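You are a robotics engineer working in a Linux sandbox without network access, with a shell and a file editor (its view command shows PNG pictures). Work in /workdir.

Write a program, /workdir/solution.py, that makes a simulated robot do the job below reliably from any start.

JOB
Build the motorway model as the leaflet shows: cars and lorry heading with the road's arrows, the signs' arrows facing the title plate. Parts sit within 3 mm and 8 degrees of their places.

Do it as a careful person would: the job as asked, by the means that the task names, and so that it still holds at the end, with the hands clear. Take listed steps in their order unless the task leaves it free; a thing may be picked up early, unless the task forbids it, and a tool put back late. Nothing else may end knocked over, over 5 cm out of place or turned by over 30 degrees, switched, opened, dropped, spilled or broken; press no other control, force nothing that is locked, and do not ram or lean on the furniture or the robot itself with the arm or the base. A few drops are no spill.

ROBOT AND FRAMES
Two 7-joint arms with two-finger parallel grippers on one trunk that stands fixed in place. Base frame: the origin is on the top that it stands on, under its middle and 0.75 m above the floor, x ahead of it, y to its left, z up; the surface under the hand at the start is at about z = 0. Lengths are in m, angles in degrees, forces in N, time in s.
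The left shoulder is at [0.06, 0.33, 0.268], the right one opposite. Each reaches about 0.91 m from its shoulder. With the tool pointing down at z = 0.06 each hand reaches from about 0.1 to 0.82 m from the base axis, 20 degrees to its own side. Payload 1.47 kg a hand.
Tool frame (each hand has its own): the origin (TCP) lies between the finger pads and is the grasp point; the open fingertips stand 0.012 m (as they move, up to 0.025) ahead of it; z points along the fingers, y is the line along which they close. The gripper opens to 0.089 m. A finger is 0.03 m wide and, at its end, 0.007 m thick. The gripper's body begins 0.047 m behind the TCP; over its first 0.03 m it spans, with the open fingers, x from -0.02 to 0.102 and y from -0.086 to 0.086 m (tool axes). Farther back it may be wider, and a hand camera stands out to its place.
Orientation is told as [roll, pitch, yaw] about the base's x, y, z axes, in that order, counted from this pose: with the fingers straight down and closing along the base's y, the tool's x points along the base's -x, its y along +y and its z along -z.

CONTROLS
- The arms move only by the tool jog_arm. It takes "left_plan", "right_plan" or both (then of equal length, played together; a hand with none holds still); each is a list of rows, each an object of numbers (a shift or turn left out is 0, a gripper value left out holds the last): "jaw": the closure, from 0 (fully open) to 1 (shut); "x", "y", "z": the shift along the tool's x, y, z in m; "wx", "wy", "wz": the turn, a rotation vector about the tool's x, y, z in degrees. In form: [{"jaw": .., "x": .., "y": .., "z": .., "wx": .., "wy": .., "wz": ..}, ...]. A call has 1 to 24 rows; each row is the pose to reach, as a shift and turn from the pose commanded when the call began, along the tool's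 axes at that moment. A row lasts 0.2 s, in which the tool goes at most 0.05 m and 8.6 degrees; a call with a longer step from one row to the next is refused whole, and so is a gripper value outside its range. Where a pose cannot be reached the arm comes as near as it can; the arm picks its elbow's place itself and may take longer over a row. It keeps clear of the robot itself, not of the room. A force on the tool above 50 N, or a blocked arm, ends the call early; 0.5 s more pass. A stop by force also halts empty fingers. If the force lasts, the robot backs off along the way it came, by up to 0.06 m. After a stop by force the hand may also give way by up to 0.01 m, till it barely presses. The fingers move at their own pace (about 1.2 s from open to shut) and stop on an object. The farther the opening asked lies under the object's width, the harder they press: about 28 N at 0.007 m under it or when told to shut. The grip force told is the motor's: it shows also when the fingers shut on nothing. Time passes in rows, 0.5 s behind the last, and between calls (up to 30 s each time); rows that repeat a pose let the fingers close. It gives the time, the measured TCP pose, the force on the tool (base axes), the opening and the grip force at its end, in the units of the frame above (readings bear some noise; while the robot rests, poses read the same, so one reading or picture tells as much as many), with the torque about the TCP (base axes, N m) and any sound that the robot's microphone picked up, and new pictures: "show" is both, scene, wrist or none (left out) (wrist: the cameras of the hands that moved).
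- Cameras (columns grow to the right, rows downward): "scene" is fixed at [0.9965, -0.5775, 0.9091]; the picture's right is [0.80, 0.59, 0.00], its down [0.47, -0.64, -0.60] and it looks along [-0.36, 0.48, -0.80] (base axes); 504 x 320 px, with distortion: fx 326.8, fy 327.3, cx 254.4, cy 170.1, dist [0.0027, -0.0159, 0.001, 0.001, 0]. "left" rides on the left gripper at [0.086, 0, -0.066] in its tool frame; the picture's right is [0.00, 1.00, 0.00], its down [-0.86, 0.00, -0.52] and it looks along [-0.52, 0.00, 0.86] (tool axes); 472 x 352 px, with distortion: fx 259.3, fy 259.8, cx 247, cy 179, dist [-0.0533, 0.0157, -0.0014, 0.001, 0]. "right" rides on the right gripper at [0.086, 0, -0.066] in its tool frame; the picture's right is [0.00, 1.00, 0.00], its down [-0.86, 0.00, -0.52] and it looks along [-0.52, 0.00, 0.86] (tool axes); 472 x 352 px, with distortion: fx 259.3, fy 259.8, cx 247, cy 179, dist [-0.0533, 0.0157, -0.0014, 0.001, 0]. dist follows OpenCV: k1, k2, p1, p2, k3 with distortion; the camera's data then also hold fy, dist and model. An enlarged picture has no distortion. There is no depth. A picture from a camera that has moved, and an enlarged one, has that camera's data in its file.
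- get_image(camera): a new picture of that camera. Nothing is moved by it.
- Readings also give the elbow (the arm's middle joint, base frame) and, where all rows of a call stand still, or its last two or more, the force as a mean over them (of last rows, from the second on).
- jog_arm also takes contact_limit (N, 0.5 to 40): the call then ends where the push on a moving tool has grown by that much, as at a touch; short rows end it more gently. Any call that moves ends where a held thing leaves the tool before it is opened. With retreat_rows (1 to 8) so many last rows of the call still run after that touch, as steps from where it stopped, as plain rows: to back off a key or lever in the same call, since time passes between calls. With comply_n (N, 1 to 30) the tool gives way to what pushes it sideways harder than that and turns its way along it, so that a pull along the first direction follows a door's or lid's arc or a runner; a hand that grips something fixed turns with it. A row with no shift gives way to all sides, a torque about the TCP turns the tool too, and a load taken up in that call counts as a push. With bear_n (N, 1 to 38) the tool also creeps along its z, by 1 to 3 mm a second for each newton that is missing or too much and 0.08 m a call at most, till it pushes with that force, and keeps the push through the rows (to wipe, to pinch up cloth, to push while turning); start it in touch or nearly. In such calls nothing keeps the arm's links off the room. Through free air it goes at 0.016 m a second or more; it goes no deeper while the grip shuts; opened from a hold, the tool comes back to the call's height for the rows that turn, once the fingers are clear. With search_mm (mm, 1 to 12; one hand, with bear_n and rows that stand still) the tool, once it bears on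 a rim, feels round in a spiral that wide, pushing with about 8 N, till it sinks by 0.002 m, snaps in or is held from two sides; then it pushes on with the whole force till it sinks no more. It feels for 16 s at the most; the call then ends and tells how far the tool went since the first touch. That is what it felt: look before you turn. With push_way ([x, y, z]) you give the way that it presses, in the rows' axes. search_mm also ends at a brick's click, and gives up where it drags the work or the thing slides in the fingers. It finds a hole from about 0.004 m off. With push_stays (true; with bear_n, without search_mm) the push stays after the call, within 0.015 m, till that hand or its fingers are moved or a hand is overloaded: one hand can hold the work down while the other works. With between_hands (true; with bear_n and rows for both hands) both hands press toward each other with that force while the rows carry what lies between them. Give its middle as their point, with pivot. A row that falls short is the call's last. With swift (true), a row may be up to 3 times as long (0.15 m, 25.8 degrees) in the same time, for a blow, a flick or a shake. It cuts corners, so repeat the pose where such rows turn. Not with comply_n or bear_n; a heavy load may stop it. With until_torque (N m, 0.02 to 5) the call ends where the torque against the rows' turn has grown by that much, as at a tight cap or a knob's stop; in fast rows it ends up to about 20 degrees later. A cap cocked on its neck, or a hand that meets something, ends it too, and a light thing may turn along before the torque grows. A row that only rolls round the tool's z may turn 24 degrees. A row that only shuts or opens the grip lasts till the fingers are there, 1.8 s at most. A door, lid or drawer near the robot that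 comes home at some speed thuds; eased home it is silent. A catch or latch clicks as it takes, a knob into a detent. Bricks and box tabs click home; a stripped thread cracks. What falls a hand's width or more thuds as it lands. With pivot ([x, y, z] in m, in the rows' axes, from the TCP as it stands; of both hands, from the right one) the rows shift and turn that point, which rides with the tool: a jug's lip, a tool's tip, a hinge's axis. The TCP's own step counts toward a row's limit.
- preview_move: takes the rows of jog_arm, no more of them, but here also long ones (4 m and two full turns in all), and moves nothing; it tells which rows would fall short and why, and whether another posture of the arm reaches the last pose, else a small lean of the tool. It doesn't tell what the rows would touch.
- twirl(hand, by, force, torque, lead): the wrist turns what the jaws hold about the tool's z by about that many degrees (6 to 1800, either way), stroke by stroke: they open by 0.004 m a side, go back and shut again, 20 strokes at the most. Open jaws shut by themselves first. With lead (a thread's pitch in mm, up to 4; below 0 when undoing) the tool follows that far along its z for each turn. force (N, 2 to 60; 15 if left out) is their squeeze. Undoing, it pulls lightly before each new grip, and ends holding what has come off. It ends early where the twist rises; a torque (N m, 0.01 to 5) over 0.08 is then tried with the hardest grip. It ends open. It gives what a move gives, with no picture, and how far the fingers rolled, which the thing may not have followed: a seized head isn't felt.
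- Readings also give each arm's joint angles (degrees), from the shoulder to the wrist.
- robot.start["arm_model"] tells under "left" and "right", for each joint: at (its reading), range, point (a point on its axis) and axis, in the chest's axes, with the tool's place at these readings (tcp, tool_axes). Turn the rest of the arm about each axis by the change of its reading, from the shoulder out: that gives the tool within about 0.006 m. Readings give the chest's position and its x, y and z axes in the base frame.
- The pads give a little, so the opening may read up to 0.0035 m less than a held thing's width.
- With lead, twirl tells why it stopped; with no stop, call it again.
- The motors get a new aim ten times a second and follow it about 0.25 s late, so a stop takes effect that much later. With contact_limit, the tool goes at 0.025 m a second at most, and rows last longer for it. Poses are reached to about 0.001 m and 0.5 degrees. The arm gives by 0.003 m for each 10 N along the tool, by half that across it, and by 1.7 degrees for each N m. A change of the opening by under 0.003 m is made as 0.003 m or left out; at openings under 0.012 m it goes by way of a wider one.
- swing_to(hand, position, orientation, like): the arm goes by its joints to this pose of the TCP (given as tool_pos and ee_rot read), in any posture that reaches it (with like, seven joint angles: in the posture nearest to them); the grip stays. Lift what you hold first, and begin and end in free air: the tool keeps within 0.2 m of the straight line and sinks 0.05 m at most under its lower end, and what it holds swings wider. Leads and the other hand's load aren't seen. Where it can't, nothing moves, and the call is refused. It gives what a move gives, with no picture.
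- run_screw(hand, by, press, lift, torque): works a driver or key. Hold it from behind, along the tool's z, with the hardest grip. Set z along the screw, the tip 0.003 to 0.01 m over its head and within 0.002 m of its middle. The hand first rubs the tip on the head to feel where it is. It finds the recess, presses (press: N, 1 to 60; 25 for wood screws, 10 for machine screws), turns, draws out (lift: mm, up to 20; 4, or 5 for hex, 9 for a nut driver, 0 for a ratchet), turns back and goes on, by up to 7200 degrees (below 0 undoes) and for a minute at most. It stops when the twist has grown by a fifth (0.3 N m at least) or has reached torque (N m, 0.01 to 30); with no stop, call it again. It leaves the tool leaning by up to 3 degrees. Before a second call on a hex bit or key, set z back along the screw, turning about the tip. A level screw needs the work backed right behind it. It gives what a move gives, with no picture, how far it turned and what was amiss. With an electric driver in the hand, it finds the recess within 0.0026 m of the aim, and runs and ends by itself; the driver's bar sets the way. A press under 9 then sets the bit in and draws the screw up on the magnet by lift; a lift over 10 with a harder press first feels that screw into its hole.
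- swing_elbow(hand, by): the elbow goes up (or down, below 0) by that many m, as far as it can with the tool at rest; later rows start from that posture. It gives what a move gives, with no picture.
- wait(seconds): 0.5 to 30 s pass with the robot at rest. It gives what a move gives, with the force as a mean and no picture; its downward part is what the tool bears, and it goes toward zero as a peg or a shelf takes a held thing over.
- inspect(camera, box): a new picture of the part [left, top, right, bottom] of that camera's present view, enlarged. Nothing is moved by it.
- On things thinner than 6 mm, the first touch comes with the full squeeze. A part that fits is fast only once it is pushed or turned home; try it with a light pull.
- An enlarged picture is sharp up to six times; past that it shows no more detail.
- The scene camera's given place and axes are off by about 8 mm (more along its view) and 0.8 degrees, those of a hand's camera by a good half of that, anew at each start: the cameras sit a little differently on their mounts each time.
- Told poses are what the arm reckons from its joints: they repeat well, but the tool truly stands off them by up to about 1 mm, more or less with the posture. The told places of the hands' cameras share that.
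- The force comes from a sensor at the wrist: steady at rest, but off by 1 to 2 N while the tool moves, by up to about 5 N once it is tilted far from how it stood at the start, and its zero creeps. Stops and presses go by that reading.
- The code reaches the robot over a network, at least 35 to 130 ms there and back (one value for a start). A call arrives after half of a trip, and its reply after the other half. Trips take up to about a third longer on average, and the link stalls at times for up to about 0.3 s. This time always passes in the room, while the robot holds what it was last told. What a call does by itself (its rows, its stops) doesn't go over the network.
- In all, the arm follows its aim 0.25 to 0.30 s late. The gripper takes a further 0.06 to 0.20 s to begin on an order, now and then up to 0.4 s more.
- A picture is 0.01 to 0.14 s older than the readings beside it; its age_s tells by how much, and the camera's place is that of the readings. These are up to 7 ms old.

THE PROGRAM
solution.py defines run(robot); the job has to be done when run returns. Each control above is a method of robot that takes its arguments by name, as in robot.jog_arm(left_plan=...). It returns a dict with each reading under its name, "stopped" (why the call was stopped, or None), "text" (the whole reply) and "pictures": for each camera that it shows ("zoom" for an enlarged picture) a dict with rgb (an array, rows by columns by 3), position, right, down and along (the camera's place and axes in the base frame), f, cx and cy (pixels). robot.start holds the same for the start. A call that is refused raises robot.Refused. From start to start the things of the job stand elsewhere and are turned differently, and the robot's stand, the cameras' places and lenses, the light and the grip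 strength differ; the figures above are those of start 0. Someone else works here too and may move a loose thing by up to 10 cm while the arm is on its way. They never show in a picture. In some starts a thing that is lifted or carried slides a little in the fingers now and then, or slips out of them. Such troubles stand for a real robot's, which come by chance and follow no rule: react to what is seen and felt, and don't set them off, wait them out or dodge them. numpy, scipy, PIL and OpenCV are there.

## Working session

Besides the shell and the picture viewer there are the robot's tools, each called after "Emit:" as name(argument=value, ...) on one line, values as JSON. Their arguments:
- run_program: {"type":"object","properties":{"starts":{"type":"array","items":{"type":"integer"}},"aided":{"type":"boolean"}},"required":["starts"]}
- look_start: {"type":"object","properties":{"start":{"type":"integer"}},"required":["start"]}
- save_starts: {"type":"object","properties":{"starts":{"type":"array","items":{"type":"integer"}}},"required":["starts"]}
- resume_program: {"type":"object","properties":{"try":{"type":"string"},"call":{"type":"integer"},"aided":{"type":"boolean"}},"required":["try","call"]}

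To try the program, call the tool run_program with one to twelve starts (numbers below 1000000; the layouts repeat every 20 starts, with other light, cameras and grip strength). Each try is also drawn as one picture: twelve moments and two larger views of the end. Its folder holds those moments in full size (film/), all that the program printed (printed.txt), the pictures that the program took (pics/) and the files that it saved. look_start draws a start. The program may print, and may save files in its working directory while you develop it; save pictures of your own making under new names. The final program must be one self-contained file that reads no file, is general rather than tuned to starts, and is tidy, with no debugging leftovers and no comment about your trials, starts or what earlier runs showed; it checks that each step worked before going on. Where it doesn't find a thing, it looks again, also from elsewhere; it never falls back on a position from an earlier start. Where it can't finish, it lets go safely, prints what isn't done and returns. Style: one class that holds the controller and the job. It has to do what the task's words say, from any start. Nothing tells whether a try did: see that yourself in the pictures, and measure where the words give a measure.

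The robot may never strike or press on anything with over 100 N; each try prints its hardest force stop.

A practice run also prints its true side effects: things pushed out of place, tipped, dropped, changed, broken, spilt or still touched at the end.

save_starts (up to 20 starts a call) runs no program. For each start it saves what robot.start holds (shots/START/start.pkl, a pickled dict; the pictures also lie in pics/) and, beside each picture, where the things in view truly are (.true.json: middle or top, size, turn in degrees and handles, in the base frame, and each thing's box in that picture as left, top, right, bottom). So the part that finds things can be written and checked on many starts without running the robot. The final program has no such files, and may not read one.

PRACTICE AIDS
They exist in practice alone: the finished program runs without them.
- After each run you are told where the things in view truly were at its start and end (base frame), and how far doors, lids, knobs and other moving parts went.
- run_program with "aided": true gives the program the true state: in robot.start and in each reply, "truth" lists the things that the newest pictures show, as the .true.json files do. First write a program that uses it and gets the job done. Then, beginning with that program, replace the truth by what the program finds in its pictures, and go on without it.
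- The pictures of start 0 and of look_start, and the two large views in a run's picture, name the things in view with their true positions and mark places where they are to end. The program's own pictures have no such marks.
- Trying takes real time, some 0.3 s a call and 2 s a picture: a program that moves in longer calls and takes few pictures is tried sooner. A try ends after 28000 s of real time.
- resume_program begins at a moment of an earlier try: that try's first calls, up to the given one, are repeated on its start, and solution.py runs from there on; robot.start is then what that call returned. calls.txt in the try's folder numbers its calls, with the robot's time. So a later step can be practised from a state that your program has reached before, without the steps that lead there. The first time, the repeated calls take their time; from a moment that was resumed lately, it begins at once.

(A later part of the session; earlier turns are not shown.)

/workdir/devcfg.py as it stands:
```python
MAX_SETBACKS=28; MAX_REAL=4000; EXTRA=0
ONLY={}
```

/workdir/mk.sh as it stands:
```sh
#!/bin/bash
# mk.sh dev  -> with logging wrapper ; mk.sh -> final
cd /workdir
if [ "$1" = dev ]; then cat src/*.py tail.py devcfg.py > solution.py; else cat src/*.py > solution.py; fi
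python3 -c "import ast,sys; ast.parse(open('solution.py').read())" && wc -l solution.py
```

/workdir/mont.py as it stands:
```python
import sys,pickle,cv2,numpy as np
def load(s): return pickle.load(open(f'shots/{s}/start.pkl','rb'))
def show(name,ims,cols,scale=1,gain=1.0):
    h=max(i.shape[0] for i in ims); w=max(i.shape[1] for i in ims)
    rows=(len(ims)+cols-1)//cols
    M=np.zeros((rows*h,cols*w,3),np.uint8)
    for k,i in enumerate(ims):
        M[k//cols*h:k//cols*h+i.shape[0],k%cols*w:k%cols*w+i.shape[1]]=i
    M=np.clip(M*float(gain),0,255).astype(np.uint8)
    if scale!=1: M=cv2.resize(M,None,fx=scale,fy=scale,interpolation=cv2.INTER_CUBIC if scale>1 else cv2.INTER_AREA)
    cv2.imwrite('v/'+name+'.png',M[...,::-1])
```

```bash
cd /workdir && (OMP_NUM_THREADS=1 timeout 560 python3 -W ignore fake.py 7 1 > fk/full7.txt 2>&1); cat fk/o_a.txt; grep -E "Setback|~~|!!|==|Error|Giving|built|Not in" fk/full7.txt | cut -c1-200
```

```text
Setback: no pose to go to
Setback: no pose to go to
Setback: no pose to go to
Setback: no pose to go to
   ~~ slide [-2.243  0.     0.416] rot [0.    1.588 0.   ]
   ~~ slide [0.236 0.    2.595] rot [0.    0.627 0.   ]
The model is built.
== layout 7 home 18 robot t 614 cpu 218 pics 94 calls 370 [] flipped steps 66
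```

```bash
cd /workdir && grep -v "^ recheck\|^ sits\|^ load\|^ base" fk/full7.txt | cut -c1-170 | head -230; grep -h "== layout" fk/*.txt | cut -c1-150
```

```text
 leaf 0.66 (314.3 20.7 2.0 | 60.0 0.0 95.7) mat (537.8 40.7 6.0 | 0.0 0.0 -0.1)
 cal left sup 0.91 (504.3 51.3 22.0 | -0.0 -0.0 90.3) (0.1 -0.5 0.4 | -0.0 -0.2 -0.2)
 cal left sup 0.90 (502.0 50.0 22.0 | 0.0 -0.0 90.2) (-2.3 -0.4 0.4 | 0.0 -0.2 -0.1)
 cal left sup 0.86 (502.0 50.0 22.0 | 0.0 -0.0 90.1) (-2.0 -0.4 0.5 | 0.0 -0.3 -0.1)
 cal left sup 0.91 (502.1 50.0 22.0 | 0.0 0.0 90.1) (-2.1 -0.3 0.5 | 0.0 -0.3 -0.1)
 cal right sup 0.91 (502.0 50.0 22.0 | 0.0 0.0 90.2) (3.3 -4.7 2.7 | 0.0 -0.0 0.5)
 cal right sup 0.84 (502.1 50.0 22.0 | 0.0 0.0 90.1) (3.7 -4.9 2.8 | -0.0 -0.1 0.5)
 cal right sup 0.91 (502.1 50.0 22.0 | 0.0 0.0 90.1) (3.6 -4.8 2.8 | 0.0 -0.1 0.5)
 cal right sup 0.85 (502.0 50.0 22.0 | 0.0 0.0 90.1) (3.8 -4.8 2.8 | 0.0 -0.1 0.5)
 mat 0.47 (522.1 49.3 6.0 | 0.0 0.0 0.0) leaf (315.4 25.3 2.0 | 60.0 -0.0 95.5)
 mat 0.54 (522.0 49.8 6.0 | 0.0 0.0 0.0) leaf (315.4 25.3 2.0 | 60.0 -0.0 95.5)
 find 22 views 109s: hedge 465,392,162/0, hedge 286,316,154/0, hedge 405,279,57/0, white car 676,325,126/0, yellow car 636,493,172/12, red car 502,327,-168/0, lorry 432,4
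  ways 0.85/up1/m0.00 0.85/up0/m0.00 0.85/up0/m0.00 0.85/up-1/m-1.00 [21, 17, 20, 22]
  ways 0.86/up1/m0.00 0.86/up0/m-1.00 0.86/up0/m0.00 0.86/up-1/m-1.00 [23, 21, 17, 20]
  ways 0.85/up1/m0.00 0.85/up0/m-1.00 0.85/up0/m-1.00 0.85/up-1/m-1.00 [24, 23, 21, 17]
 ident hedge 2 looks (465.0 393.0 5.9 | -0.1 -0.0 162.1)
  ways 0.84/up1/m0.00 0.84/up0/m-1.00 0.84/up0/m0.00 0.84/up-1/m-1.00 [23, 21, 18, 16]
Setback: no pose to go to
  ways 0.84/up1/m0.00 0.84/up0/m-1.00 0.84/up0/m0.00 0.84/up-1/m-1.00 [23, 21, 18, 16]
Setback: no pose to go to
  ways 0.84/up1/m0.00 0.84/up0/m-1.00 0.84/up0/m0.00 0.84/up-1/m-1.00 [23, 21, 18, 16]
Setback: no pose to go to
  ways 0.84/up1/m0.00 0.84/up0/m-1.00 0.84/up0/m0.00 0.84/up-1/m-1.00 [23, 21, 18, 16]
Setback: no pose to go to
  ways 0.84/up1/m0.00 0.84/up0/m-1.00 0.84/up0/m0.00 0.84/up-1/m-1.00 [23, 21, 18, 16]
 ident hedge 0 looks (286.1 316.9 -0.2 | -0.0 0.0 155.0)
  ways 0.82/up1/m0.00 0.82/up0/m0.00 0.82/up0/m0.00 0.82/up-1/m-1.00 [24, 23, 18, 16]
  ways 0.85/up1/m0.00 0.85/up0/m-1.00 0.85/up0/m0.00 0.85/up-1/m-1.00 [25, 24, 23, 18]
  ways 0.86/up1/m0.00 0.86/up0/m-1.00 0.86/up0/m-1.00 0.86/up-1/m-1.00 [26, 25, 24, 23]
 ident hedge 2 looks (406.0 280.0 6.0 | -0.1 -0.0 57.0)
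t95 p27 plan hedge left cost 1.1 w16 tilt 0>0  0.6s
 lowered -0.2 [0.1 0. ]
 let go [ 0.1  0.  -0.2]
t118 p30 plan hedge left cost 1.1 w16 tilt 0>0  0.3s
 lowered -0.2 [ 0. -0.]
 let go [ 0.  -0.  -0.2]
t140 p33 plan hedge left cost 2.5 w16 tilt 14>15  0.3s
   ~~ slide [-2.243  0.     0.416] rot [0.    1.588 0.   ]
 lowered 5.6 [ 0. -0.]
   press missed (np.float64(0.007800106500795989), np.float64(0.0016129729136858501))
 let go [ 0.  -0.   5.6]
  ways 0.66/up1/m0.00 0.33/up1/m0.00 0.55/up-1/m0.00 0.47/up-1/m0.00 [20, 25, 17, 36]
 ident white car 0 looks (677.0 325.5 5.8 | -0.0 -0.0 126.9)
t173 p38 plan white car left cost 1.7 w18 tilt 0>0  0.4s
 lowered -0.2 [ 0. -0.]
 let go [ 0.  -0.  -0.2]
  ways 0.65/up1/m0.00 0.38/up1/m0.00 0.43/up-1/m0.00 0.43/up-1/m0.00 [20, 25, 17, 16]
 ident yellow car 0 looks (636.1 491.3 5.6 | 13.3 2.4 172.7)
t197 p41 plan yellow car left cost 3.1 w18 tilt 2>15  0.5s
 lowered 5.5 [ 0. -0.]
   pressed, off by 0.8
 let go [0.8 0.2 0.5]
  ways 0.72/up1/m0.00 0.30/up1/m0.00 0.25/up-1/m0.00 0.26/up-1/m0.00 [23, 30, 27, 24]
 ident red car 0 looks (501.9 328.1 5.9 | 0.1 -0.1 -168.0)
t227 p44 plan red car left cost 1.4 w18 tilt 0>0  0.4s
 lowered 0.2 [0. 0.]
 let go [0.  0.  0.2]
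 ident lorry 0 looks (432.8 488.5 6.1 | -6.3 -4.0 -35.7)
t250 p47 plan lorry left cost 3.3 w24 tilt 7>0  0.6s
   ~~ slide [0.236 0.    2.595] rot [0.    0.627 0.   ]
 lowered -0.2 [-0. -0.]
 let go [-0.  -0.  -0.2]
  ways 0.79/up1/m0.00 0.42/up0/m0.00 0.41/up0/m0.00 0.79/up-1/m-1.00 [38, 22, 36, 16]
 ident container 0 looks (678.0 254.1 6.0 | -0.1 -0.2 91.0)
t285 p50 plan container left cost 1.3 w23 tilt 0>0  0.5s
 lowered -0.3 [-0.  0.]
 let go [-0.   0.  -0.3]
 ident tree 0 looks (505.0 238.1 5.9 | -0.0 -0.0 9.6)
 ident tree 0 looks (670.1 193.1 5.8 | -0.0 0.1 -1.3)
 ident tree 0 looks (580.0 241.0 5.9 | 0.0 0.1 1.0)
t308 p53 plan tree left cost 0.2 w34 tilt 0>0  0.9s
 lowered 0.2 [ 0. -0.]
 let go [ 0.  -0.   0.2]
t330 p56 plan tree left cost 0.2 w34 tilt 0>0  0.7s
 lowered -0.3 [-0. -0.]
 let go [-0.  -0.  -0.3]
t350 p59 plan tree left cost 0.3 w34 tilt 0>0  0.3s
 lowered -0.3 [-0. -0.]
 let go [-0.  -0.  -0.3]
 ident post 1 looks (364.0 -257.1 6.2 | 0.0 -0.0 66.6)
 ident post 1 looks (575.9 -200.0 6.0 | 0.1 0.1 51.1)
t377 p64 plan post left cost 0.4 w12 tilt 0>0  0.4s
 lowered 0.2 [-0. -0.]
 let go [-0.  -0.   0.2]
t401 p67 plan post left cost 0.8 w12 tilt 14>15  0.1s
 lowered -0.2 [-0. -0.]
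 let go [-0.  -0.  -0.2]
 ident beam 0 looks (427.3 -294.3 6.2 | 0.4 0.1 100.3)
t423 p70 plan beam left cost 1.4 w15 tilt 15>15  0.5s
 lowered 5.6 [-0.  0.]
   pressed, off by 1.5
 let go [0.3 1.5 1.1]
  ways 0.77/up1/m0.00 0.77/up1/m0.00 [63, 67, 72, 71]
  ways 0.78/up1/m0.00 0.78/up1/m-1.00 [63, 67, 73, 72]
  ways 0.80/up1/m1.04 0.80/up1/m-1.00 [63, 67, 74, 73]
 ident blue sign 2 looks (637.6 -212.6 5.8 | 0.0 0.0 -174.7)
t465 p75 plan blue sign right cost 0.7 w3 tilt 0>0  1.3s
 lowered 0.2 [-0.  0.]
 let go [-0.   0.   0.2]
  ways 0.69/up1/m-1.00 0.69/up1/m0.00 [63, 70, 67, 74]
  ways 0.73/up1/m-1.00 0.73/up1/m0.96 [78, 63, 70, 67]
 ident green sign 1 looks (524.2 -308.0 5.8 | -0.0 0.1 4.2)
t493 p79 plan green sign right cost 0.5 w3 tilt 0>0  1.1s
 lowered -0.2 [-0. -0.]
 let go [-0.  -0.  -0.2]
  ways 0.66/up1/m-1.00 0.65/up1/m0.00 [78, 79, 70, 74]
  ways 0.82/up1/m-1.00 0.81/up1/m0.49 [82, 78, 79, 70]
 ident orange sign 1 looks (489.8 -369.1 5.7 | -0.2 -0.0 -61.2)
t522 p83 plan orange sign right cost 1.1 w3 tilt 0>0  0.4s
 lowered 0.2 [ 0.  -0.1]
 let go [ 0.  -0.1  0.2]
 ident lamp 0 looks (597.0 -264.8 5.8 | -0.0 -0.0 151.1)
 ident lamp 0 looks (597.0 -340.0 5.8 | 0.1 0.0 168.8)
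t556 p86 plan lamp right cost 1.5 w3 tilt 0>0  1.5s
 lowered -0.3 [-0.  0.]
 let go [-0.   0.  -0.3]
t577 p89 plan lamp right cost 0.4 w3 tilt 0>0  0.3s
 lowered 0.2 [0. 0.]
 let go [0.  0.  0.2]
The model is built.
== layout 7 home 18 robot t 614 cpu 218 pics 94 calls 370 [] flipped steps 66
== layout 0 home 19 robot t 641 cpu 148 pics 98 calls 552 ['jog falls short'] errs [0.2 1.1 0.2 0.1 0.1 0.  0.1 0.  0.3 0.1 0.1 0.2 0.7 0.6 0.3 0.3 0.
== layout 1 home 19 robot t 624 cpu 142 pics 105 calls 550 ['hits rack/cloth'] errs [0.2 0.2 0.2 0.7 0.1 0.3 0.  0.1 0.1 0.1 1.8 0.4 0.1 0.6 0.4 3.3 3
== layout 10 home 19 robot t 629 cpu 142 pics 102 calls 458 ['jog falls short', 'press missed'] errs [0.3 0.3 1.5 0.  1.3 0.2 0.2 0.1 0.1 0.2 0.  0.3 
== layout 14 home 19 robot t 544 cpu 158 pics 94 calls 366 [] flipped steps 53
== layout 15 home 19 robot t 546 cpu 159 pics 91 calls 367 ['right link hits leaflet'] flipped steps 26
== layout 16 home 2 robot t 384 cpu 131 pics 61 calls 228 [] flipped steps 120
== layout 17 home 19 robot t 546 cpu 171 pics 94 calls 367 [] flipped steps 26
== layout 18 home 19 robot t 528 cpu 201 pics 90 calls 360 ['hits rack/cloth'] flipped steps 110
== layout 19 home 19 robot t 543 cpu 171 pics 89 calls 360 [] flipped steps 26
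== layout 2 home 19 robot t 566 cpu 179 pics 92 calls 376 ['hits rack/cloth'] flipped steps 92
== layout 3 home 19 robot t 564 cpu 186 pics 90 calls 364 [] flipped steps 178
== layout 4 home 19 robot t 603 cpu 190 pics 94 calls 385 [] flipped steps 148
== layout 6 home 19 robot t 641 cpu 152 pics 105 calls 573 [] errs [0.4 0.4 0.3 0.4 0.7 0.2 0.2 0.3 0.1 0.1 0.1 0.3 0.9 0.3 0.6 0.4 3.3 0.2 0.4 0.3]
== layout 7 home 19 robot t 547 cpu 147 pics 90 calls 396 [] errs [0.2 0.4 0.9 0.3 0.4 0.2 0.2 0.  0.2 0.2 0.2 0.4 0.1 0.2 0.5 0.5 0.9 0.2 0.5]
== layout 8 home 19 robot t 670 cpu 160 pics 105 calls 456 ['hits rack/cloth', 'press missed', 'load hits beam', 'gripper hits beam'] errs [1.3 1.3 0.
== layout 0 home 19 robot t 600 cpu 164 pics 96 calls 395 [] flipped steps 26
== layout 15 home 19 robot t 588 cpu 177 pics 104 calls 400 ['right link hits leaflet ball 3 gap 45'] flipped steps 26
== layout 16 home 19 robot t 601 cpu 167 pics 96 calls 393 [] flipped steps 185
== layout 7 home 18 robot t 614 cpu 218 pics 94 calls 370 [] flipped steps 66
== layout 0 home 19 robot t 634 cpu 171 pics 112 calls 428 [] flipped steps 26
== layout 1 home 19 robot t 587 cpu 169 pics 95 calls 384 [] flipped steps 128
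== layout 10 home 13 robot t 510 cpu 150 pics 91 calls 344 [] flipped steps 93
== layout 11 home 13 robot t 544 cpu 158 pics 114 calls 387 [] flipped steps 118
== layout 12 home 19 robot t 685 cpu 175 pics 114 calls 460 [] flipped steps 119
== layout 13 home 15 robot t 541 cpu 423 pics 109 calls 376 [] flipped steps 26
== layout 14 home 19 robot t 889 cpu 220 pics 210 calls 666 [] flipped steps 26
== layout 15 home 19 robot t 555 cpu 193 pics 97 calls 378 ['right link hits leaflet ball 3 gap 45'] flipped steps 26
== layout 2 home 19 robot t 716 cpu 176 pics 124 calls 475 [] flipped steps 159
== layout 3 home 2 robot t 377 cpu 131 pics 80 calls 267 [] flipped steps 68
== layout 5 home 19 robot t 614 cpu 186 pics 109 calls 414 [] flipped steps 92
== layout 6 home 2 robot t 397 cpu 128 pics 68 calls 267 [] flipped steps 119
== layout 7 home 19 robot t 628 cpu 277 pics 105 calls 410 [] flipped steps 178
== layout 8 home 13 robot t 1297 cpu 533 pics 412 calls 1051 ['load hits post'] flipped steps 348
== layout 9 home 19 robot t 548 cpu 148 pics 90 calls 366 [] flipped steps 94
```

```bash
cd /workdir && ./mk.sh && rm -rf src_018 && cp -r src src_018 && grep -n "open(\|pickle\|truth\|import " solution.py
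```

```text
2155 solution.py
7:from functools import lru_cache
8:from itertools import product
9:from types import SimpleNamespace as Record
11:import cv2
12:import numpy as np
13:from scipy.spatial import ConvexHull, cKDTree
14:from scipy.spatial.transform import Rotation
```

Emit:
run_program(starts=[100,101,102,103,104])

```text
start 100: the simulator could not run this start; take another

start 101: the program ran to its end; ended at 837 s after 482 calls; force stops 0; side effects: none; picture: runs/018_start101/film.png
truly, at the start (base frame, m): model base middle [0.503, 0.029, 0.018], turned 180.0 degrees; model hedge middle [0.439, 0.339, 0.014], turned -86.0 degrees; model hedge middle [0.44, 0.221, 0.014], turned -107.0 degrees; model hedge middle [0.377, 0.307, 0.014], turned 166.0 degrees; white model car middle [0.512, 0.248, 0.014], turned -108.0 degrees; yellow model car middle [0.598, 0.252, 0.014], turned -87.0 degrees; red model car middle [0.671, 0.242, 0.014], turned 54.0 degrees; model lorry middle [0.356, 0.425, 0.024], turned -68.0 degrees; model container middle [0.462, 0.452, 0.017], turned -28.0 degrees; model tree middle [0.541, 0.388, 0.034], turned 137.0 degrees; model tree middle [0.55, 0.586, 0.015], turned 49.0 degrees; model tree middle [0.648, 0.366, 0.034], turned -75.0 degrees; gantry post middle [0.649, -0.5, 0.038], turned -54.0 degrees; model street lamp middle [0.597, -0.315, 0.051], turned 151.0 degrees; gantry post middle [0.597, -0.25, 0.044], turned 98.0 degrees; model street lamp middle [0.597, -0.39, 0.051], turned 169.0 degrees
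truly, at the end (base frame, m): model base middle [0.503, 0.029, 0.018], turned 180.0 degrees; model hedge middle [0.504, 0.124, 0.03], turned 180.0 degrees; model hedge middle [0.504, 0.028, 0.03], turned 180.0 degrees; model hedge middle [0.503, -0.067, 0.03], turned 180.0 degrees; white model car middle [0.572, -0.007, 0.03], turned 0.0 degrees; yellow model car middle [0.572, 0.079, 0.03], turned 0.0 degrees; red model car middle [0.47, 0.074, 0.03], turned 180.0 degrees; model lorry middle [0.436, -0.002, 0.04], turned 180.0 degrees; model container middle [0.435, 0.012, 0.048], turned 0.0 degrees; model tree middle [0.613, 0.126, 0.05], turned 87.0 degrees; model tree middle [0.394, 0.099, 0.05], turned -9.0 degrees; model tree middle [0.614, 0.036, 0.05], turned -132.0 degrees; gantry post middle [0.613, -0.072, 0.06], turned -90.0 degrees; model street lamp middle [0.597, -0.315, 0.051], turned 151.0 degrees; gantry post middle [0.393, -0.071, 0.06], turned 90.0 degrees; model street lamp middle [0.597, -0.39, 0.051], turned 169.0 degrees
did
Setback: the post has slipped out of the fingers
The beam does not sit in its place.
Setback: the beam does not lie as it did
Setback: the beam is not to be seen where it was
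Setback: no pose to go to
Setback: no pose to go to
Setback: no pose to go to
Setback: no pose to go to
Setback: no way to bring the beam
Setback: no pose to go to
Setback: no pose to go to
Setback: no pose to go to
Setback: no pose to go to
Setback: no way to bring the beam
Setback: no pose to go to
Setback: no pose to go to
Setback: no pose to go to
Setback: no pose to go to
Setback: no way to bring the beam
Setback: no pose to go to
Setback: no pose to go to
Setback: no pose to go to
Setback: no pose to go to
Setback: no way to bring the beam
Setback: no pose to go to
Setback: no pose to go to
Setback: no pose to go to
Setback: no pose to go to
Setback: no way to bring the beam
Setback: no pose to go to
Setback: no pose to go to
Setback: no pose to go to
Setback: no pose to go to
Setback: no way to bring the beam
Setback: no pose to go to
Setback: no pose to go to
Setback: no pose to go to
Setback: no pose to go to
Setback: no way to bring the beam
Setback: no pose to go to
Setback: no pose to go to
Setback: no pose to go to
Setback: no pose to go to
Setback: no way to bring the beam
Setback: no pose to go to
Setback: no pose to go to
Setback: no pose to go to
Setback: no pose to go to
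Setback: no way to bring the beam
Setback: no pose to go to
Setback: no pose to go to
Setback: no pose to go to
Setback: no pose to go to
Setback: no way to bring the beam
Setback: no pose to go to
Setback: no pose to go to
Setback: no pose to go to
Setback: no pose to go to
Setback: no way to bring the beam
Setback: no pose to go to
Setback: no pose to go to
Setback: no pose to go to
Setback: no pose to go to
Setback: no way to bring the beam
Setback: no pose to go to
Setback: no pose to go to
Setback: no pose to go to
Setback: no pose to go to
Setback: no way to bring the beam
Setback: no pose to go to
Setback: no pose to go to
Setback: no pose to go to
Setback: no pose to go to
Setback: no way to bring the beam
Setback: no pose to go to
Setback: no pose to go to
Setback: no pose to go to
Setback: no pose to go to
Setback: no way to bring the beam
Setback: no pose to go to
Setback: no pose to go to
Setback: no pose to go to
Setback: no pose to go to
Setback: no way to bring the beam
Giving up: the beam does not get to its place
Not in place: beam, blue sign, green sign, orange sign, lamp, lamp

start 102: the program ran to its end; ended at 800 s after 472 calls; force stops 0; side effects: none; picture: runs/018_start102/film.png
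truly, at the start (base frame, m): model base middle [0.579, -0.025, 0.018], turned 176.0 degrees; model hedge middle [0.455, 0.179, 0.014], turned -21.0 degrees; model hedge middle [0.438, 0.359, 0.014], turned -56.0 degrees; model hedge middle [0.242, 0.307, 0.008], turned -84.0 degrees; white model car middle [0.694, 0.2, 0.012], turned -32.0 degrees; yellow model car middle [0.554, 0.448, 0.013], turned 174.0 degrees; red model car middle [0.671, 0.307, 0.014], turned -152.0 degrees; model lorry middle [0.376, 0.442, 0.024], turned 34.0 degrees; model container middle [0.621, 0.385, 0.019], turned 123.0 degrees; model tree middle [0.521, 0.197, 0.034], turned -70.0 degrees; model tree middle [0.599, 0.153, 0.034], turned -7.0 degrees; model tree middle [0.525, 0.367, 0.034], turned -149.0 degrees; gantry post middle [0.67, -0.421, 0.044], turned 141.0 degrees; model street lamp middle [0.597, -0.315, 0.051], turned 151.0 degrees; gantry post middle [0.47, -0.352, 0.044], turned -166.0 degrees; model street lamp middle [0.597, -0.39, 0.051], turned 169.0 degrees
truly, at the end (base frame, m): model base middle [0.579, -0.025, 0.018], turned 176.0 degrees; model hedge middle [0.573, -0.12, 0.03], turned -4.0 degrees; model hedge middle [0.579, -0.025, 0.03], turned 176.0 degrees; model hedge middle [0.585, 0.071, 0.03], turned 176.0 degrees; white model car middle [0.645, -0.065, 0.03], turned -4.0 degrees; yellow model car middle [0.651, 0.02, 0.03], turned -4.0 degrees; red model car middle [0.548, 0.022, 0.03], turned 176.0 degrees; model lorry middle [0.51, -0.051, 0.04], turned 176.0 degrees; model container middle [0.511, -0.037, 0.048], turned -4.0 degrees; model tree middle [0.695, 0.066, 0.05], turned -35.0 degrees; model tree middle [0.689, -0.024, 0.05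], turned -56.0 degrees; model tree middle [0.474, 0.052, 0.05], turned 157.0 degrees; gantry post middle [0.683, -0.132, 0.06], turned 176.0 degrees; model street lamp middle [0.576, -0.073, 0.067], turned 177.0 degrees; gantry post middle [0.463, -0.117, 0.06], turned -94.0 degrees; model street lamp middle [0.582, 0.023, 0.067], turned 176.0 degrees
The model is built.

start 103: the simulator could not run this start; take another

start 104: the simulator could not run this start; take another
```

```bash
cd /workdir; ls runs/018_start101 runs/018_start101/pics | head -60; ls runs | tail -8; sed -n 1,3p runs/018_start101/calls.txt | cut -c1-300; wc -l runs/018_start101/calls.txt; cat runs/018_start100/* 2>/dev/null | head
```

```text
runs/018_start101:
calls.txt
film
film.png
pics
printed.txt
solution.py

runs/018_start101/pics:
000_left.json
000_left.png
000_right.json
000_right.png
000_scene.json
000_scene.png
007_right.json
007_right.png
013_left.json
013_left.png
017_left.json
017_left.png
021_left.json
021_left.png
025_left.json
025_left.png
033_right.json
033_right.png
037_right.json
037_right.png
041_right.json
041_right.png
045_right.json
045_right.png
049_zoom.json
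049_zoom.png
052_zoom.json
052_zoom.png
056_zoom.json
056_zoom.png
059_zoom.json
059_zoom.png
063_zoom.json
063_zoom.png
066_zoom.json
066_zoom.png
070_zoom.json
070_zoom.png
077_zoom.json
077_zoom.png
080_zoom.json
080_zoom.png
084_zoom.json
084_zoom.png
087_zoom.json
087_zoom.png
091_zoom.json
091_zoom.png
094_zoom.json
094_zoom.png
098_zoom.json
016_start46
016_start85
017_start47
017_start52
017_start54
017_start66
018_start101
018_start102
1 3.4 s jog_arm
2 7.0 s swing_to
3 11.4 s swing_to
482 runs/018_start101/calls.txt
```

View /workdir/runs/018_start101/film.png

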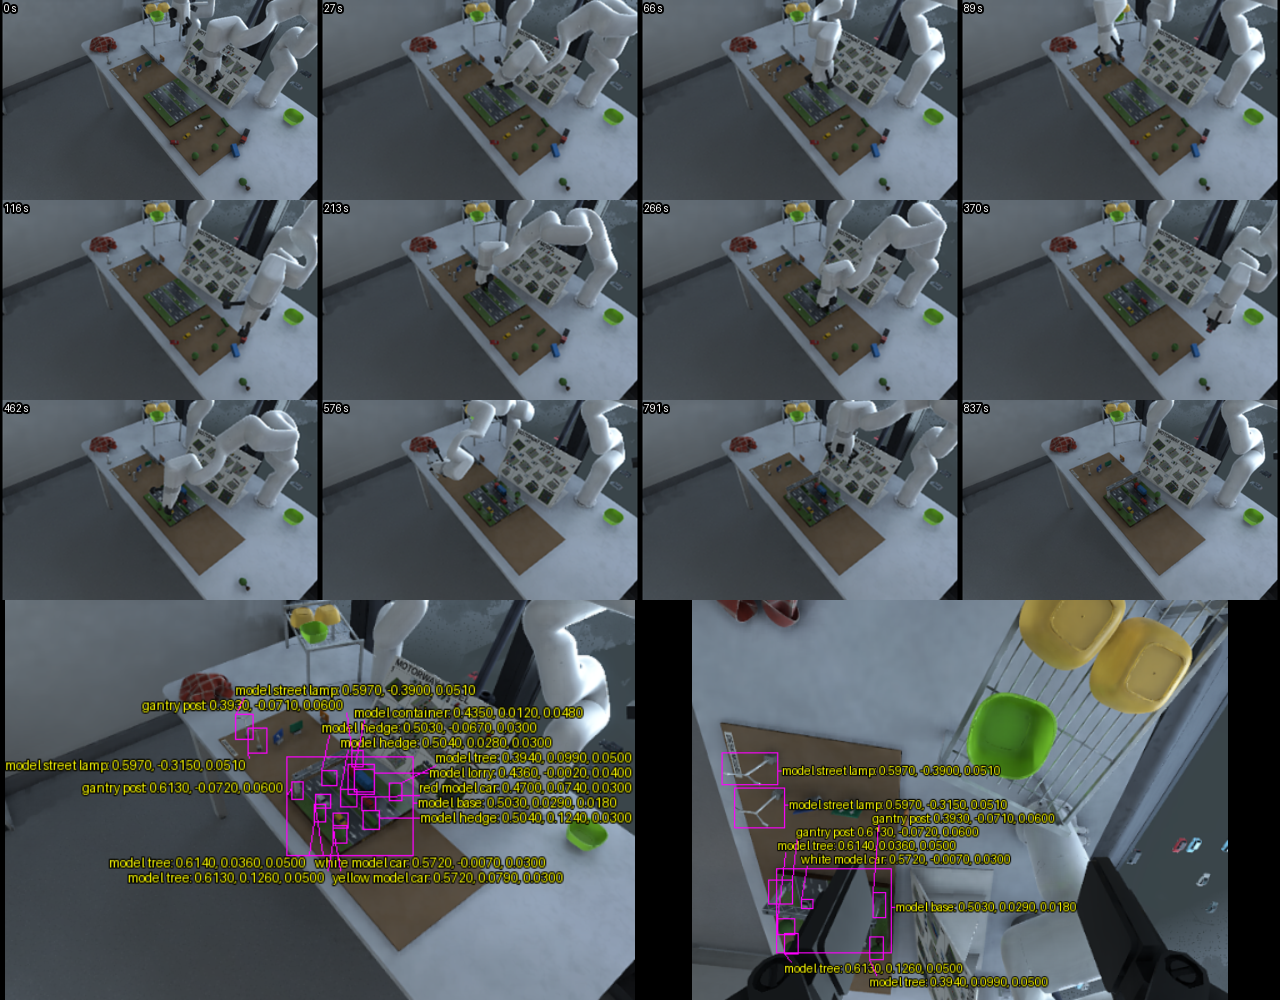

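```bash
cd /workdir && ls runs/018_start101/pics/*.png | tail -32 | xargs -n1 basename | tr '\n' ' '; tail -95 runs/018_start101/calls.txt | tr '\n' ';'; cat mont.py | head -30; cat runs/018_start101/pics/007_right.json
```

```text
404_zoom.png 410_zoom.png 417_right.png 423_zoom.png 428_zoom.png 433_zoom.png 440_right.png 447_zoom.png 451_zoom.png 454_zoom.png 458_zoom.png 463_zoom.png 466_zoom.png 469_zoom.png 472_zoom.png 475_zoom.png 478_zoom.png 481_zoom.png 484_zoom.png 488_zoom.png 491_zoom.png 494_zoom.png 497_zoom.png 500_zoom.png 503_zoom.png 506_zoom.png 509_zoom.png 517_zoom.png 520_zoom.png 523_zoom.png 526_zoom.png 529_zoom.png 388 685.8 s inspect;389 689.8 s jog_arm;390 691.0 s jog_arm;391 693.2 s jog_arm;392 695.1 s swing_to;393 696.3 s jog_arm;394 697.4 s wait;395 697.4 s get_image;396 698.5 s jog_arm;397 701.8 s jog_arm;398 704.4 s jog_arm;399 706.0 s jog_arm;400 706.9 s jog_arm;401 708.0 s wait;402 708.0 s inspect;403 711.6 s swing_to;404 712.6 s wait;405 712.7 s inspect;406 715.1 s swing_to;407 716.1 s wait;408 716.1 s inspect;409 721.2 s swing_to;410 722.1 s jog_arm;411 723.2 s wait;412 723.2 s inspect;413 727.5 s jog_arm;414 728.5 s jog_arm;415 730.0 s swing_to;416 731.0 s wait;417 731.1 s inspect;418 732.9 s swing_to;419 734.0 s wait;420 734.0 s inspect;421 735.3 s swing_to;422 736.3 s wait;423 736.4 s inspect;424 738.2 s swing_to;425 739.2 s wait;426 739.3 s inspect;427 740.3 s swing_to;428 741.3 s wait;429 741.4 s inspect;430 742.7 s swing_to;431 743.8 s wait;432 743.8 s inspect;433 745.8 s swing_to;434 746.8 s wait;435 746.8 s inspect;436 747.9 s swing_to;437 748.9 s wait;438 749.0 s inspect;439 750.3 s swing_to;440 751.4 s wait;441 751.4 s inspect;442 752.5 s swing_to;443 753.6 s wait;444 753.6 s inspect;445 754.8 s swing_to;446 755.9 s wait;447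 755.9 s inspect;448 757.3 s swing_to;449 758.3 s wait;450 758.4 s inspect;451 771.2 s swing_to;452 772.2 s wait;453 772.2 s inspect;454 773.4 s swing_to;455 774.5 s wait;456 774.5 s inspect;457 776.5 s swing_to;458 777.6 s wait;459 777.6 s inspect;460 779.3 s swing_to;461 780.3 s wait;462 780.4 s inspect;463 781.8 s jog_arm;464 784.5 s swing_to;465 786.1 s swing_to;466 788.7 s swing_to;467 791.0 s swing_to;468 792.0 s wait;469 792.1 s inspect;470 794.0 s swing_to;471 795.0 s wait;472 795.1 s inspect;473 796.9 s swing_to;474 798.0 s wait;475 798.0 s inspect;476 799.1 s swing_to;477 800.1 s wait;478 800.2 s inspect;479 801.4 s swing_to;480 802.5 s wait;481 802.6 s inspect;482 837.1 s swing_to;import sys,pickle,cv2,numpy as np
def load(s): return pickle.load(open(f'shots/{s}/start.pkl','rb'))
def show(name,ims,cols,scale=1,gain=1.0):
    h=max(i.shape[0] for i in ims); w=max(i.shape[1] for i in ims)
    rows=(len(ims)+cols-1)//cols
    M=np.zeros((rows*h,cols*w,3),np.uint8)
    for k,i in enumerate(ims):
        M[k//cols*h:k//cols*h+i.shape[0],k%cols*w:k%cols*w+i.shape[1]]=i
    M=np.clip(M*float(gain),0,255).astype(np.uint8)
    if scale!=1: M=cv2.resize(M,None,fx=scale,fy=scale,interpolation=cv2.INTER_CUBIC if scale>1 else cv2.INTER_AREA)
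    cv2.imwrite('v/'+name+'.png',M[...,::-1])
{"position": [0.4392, -0.0133, 0.495], "right": [0.0032, -1.0, -0.0025], "down": [-0.8381, -0.0041, 0.5456], "along": [-0.5455, 0.0004, -0.8381], "f": 259.3, "cx": 247.0, "cy": 179.0, "fy": 259.8, "dist": [-0.0533, 0.0157, -0.0014, 0.001, 0], "model": "radial", "age_s": 0.04}
```

```bash
cd /workdir && cat > m1.py <<'EOF'
import sys,glob,cv2,numpy as np
from mont import show
run=sys.argv[1]; ns=sys.argv[2].split(','); cols=int(sys.argv[3]) if len(sys.argv)>3 else 3; sc=float(sys.argv[4]) if len(sys.argv)>4 else 1
ims=[]
for n in ns:
    f=glob.glob(f'runs/{run}/pics/{int(n):03d}_*.png')[0]; im=cv2.imread(f)[...,::-1].copy(); im=cv2.resize(im,(472,352),interpolation=cv2.INTER_AREA) if sc==1 else im
    im=np.clip(im*min(200/np.percentile(im,98),2.2),0,255).astype(np.uint8); cv2.putText(im,n,(5,20),0,.7,(255,255,0),2); ims.append(im)
show('a',ims,cols,sc)
EOF
python3 m1.py 018_start101 428,433,440,447,451,454,458,463,529
```

```text
(no output)
```

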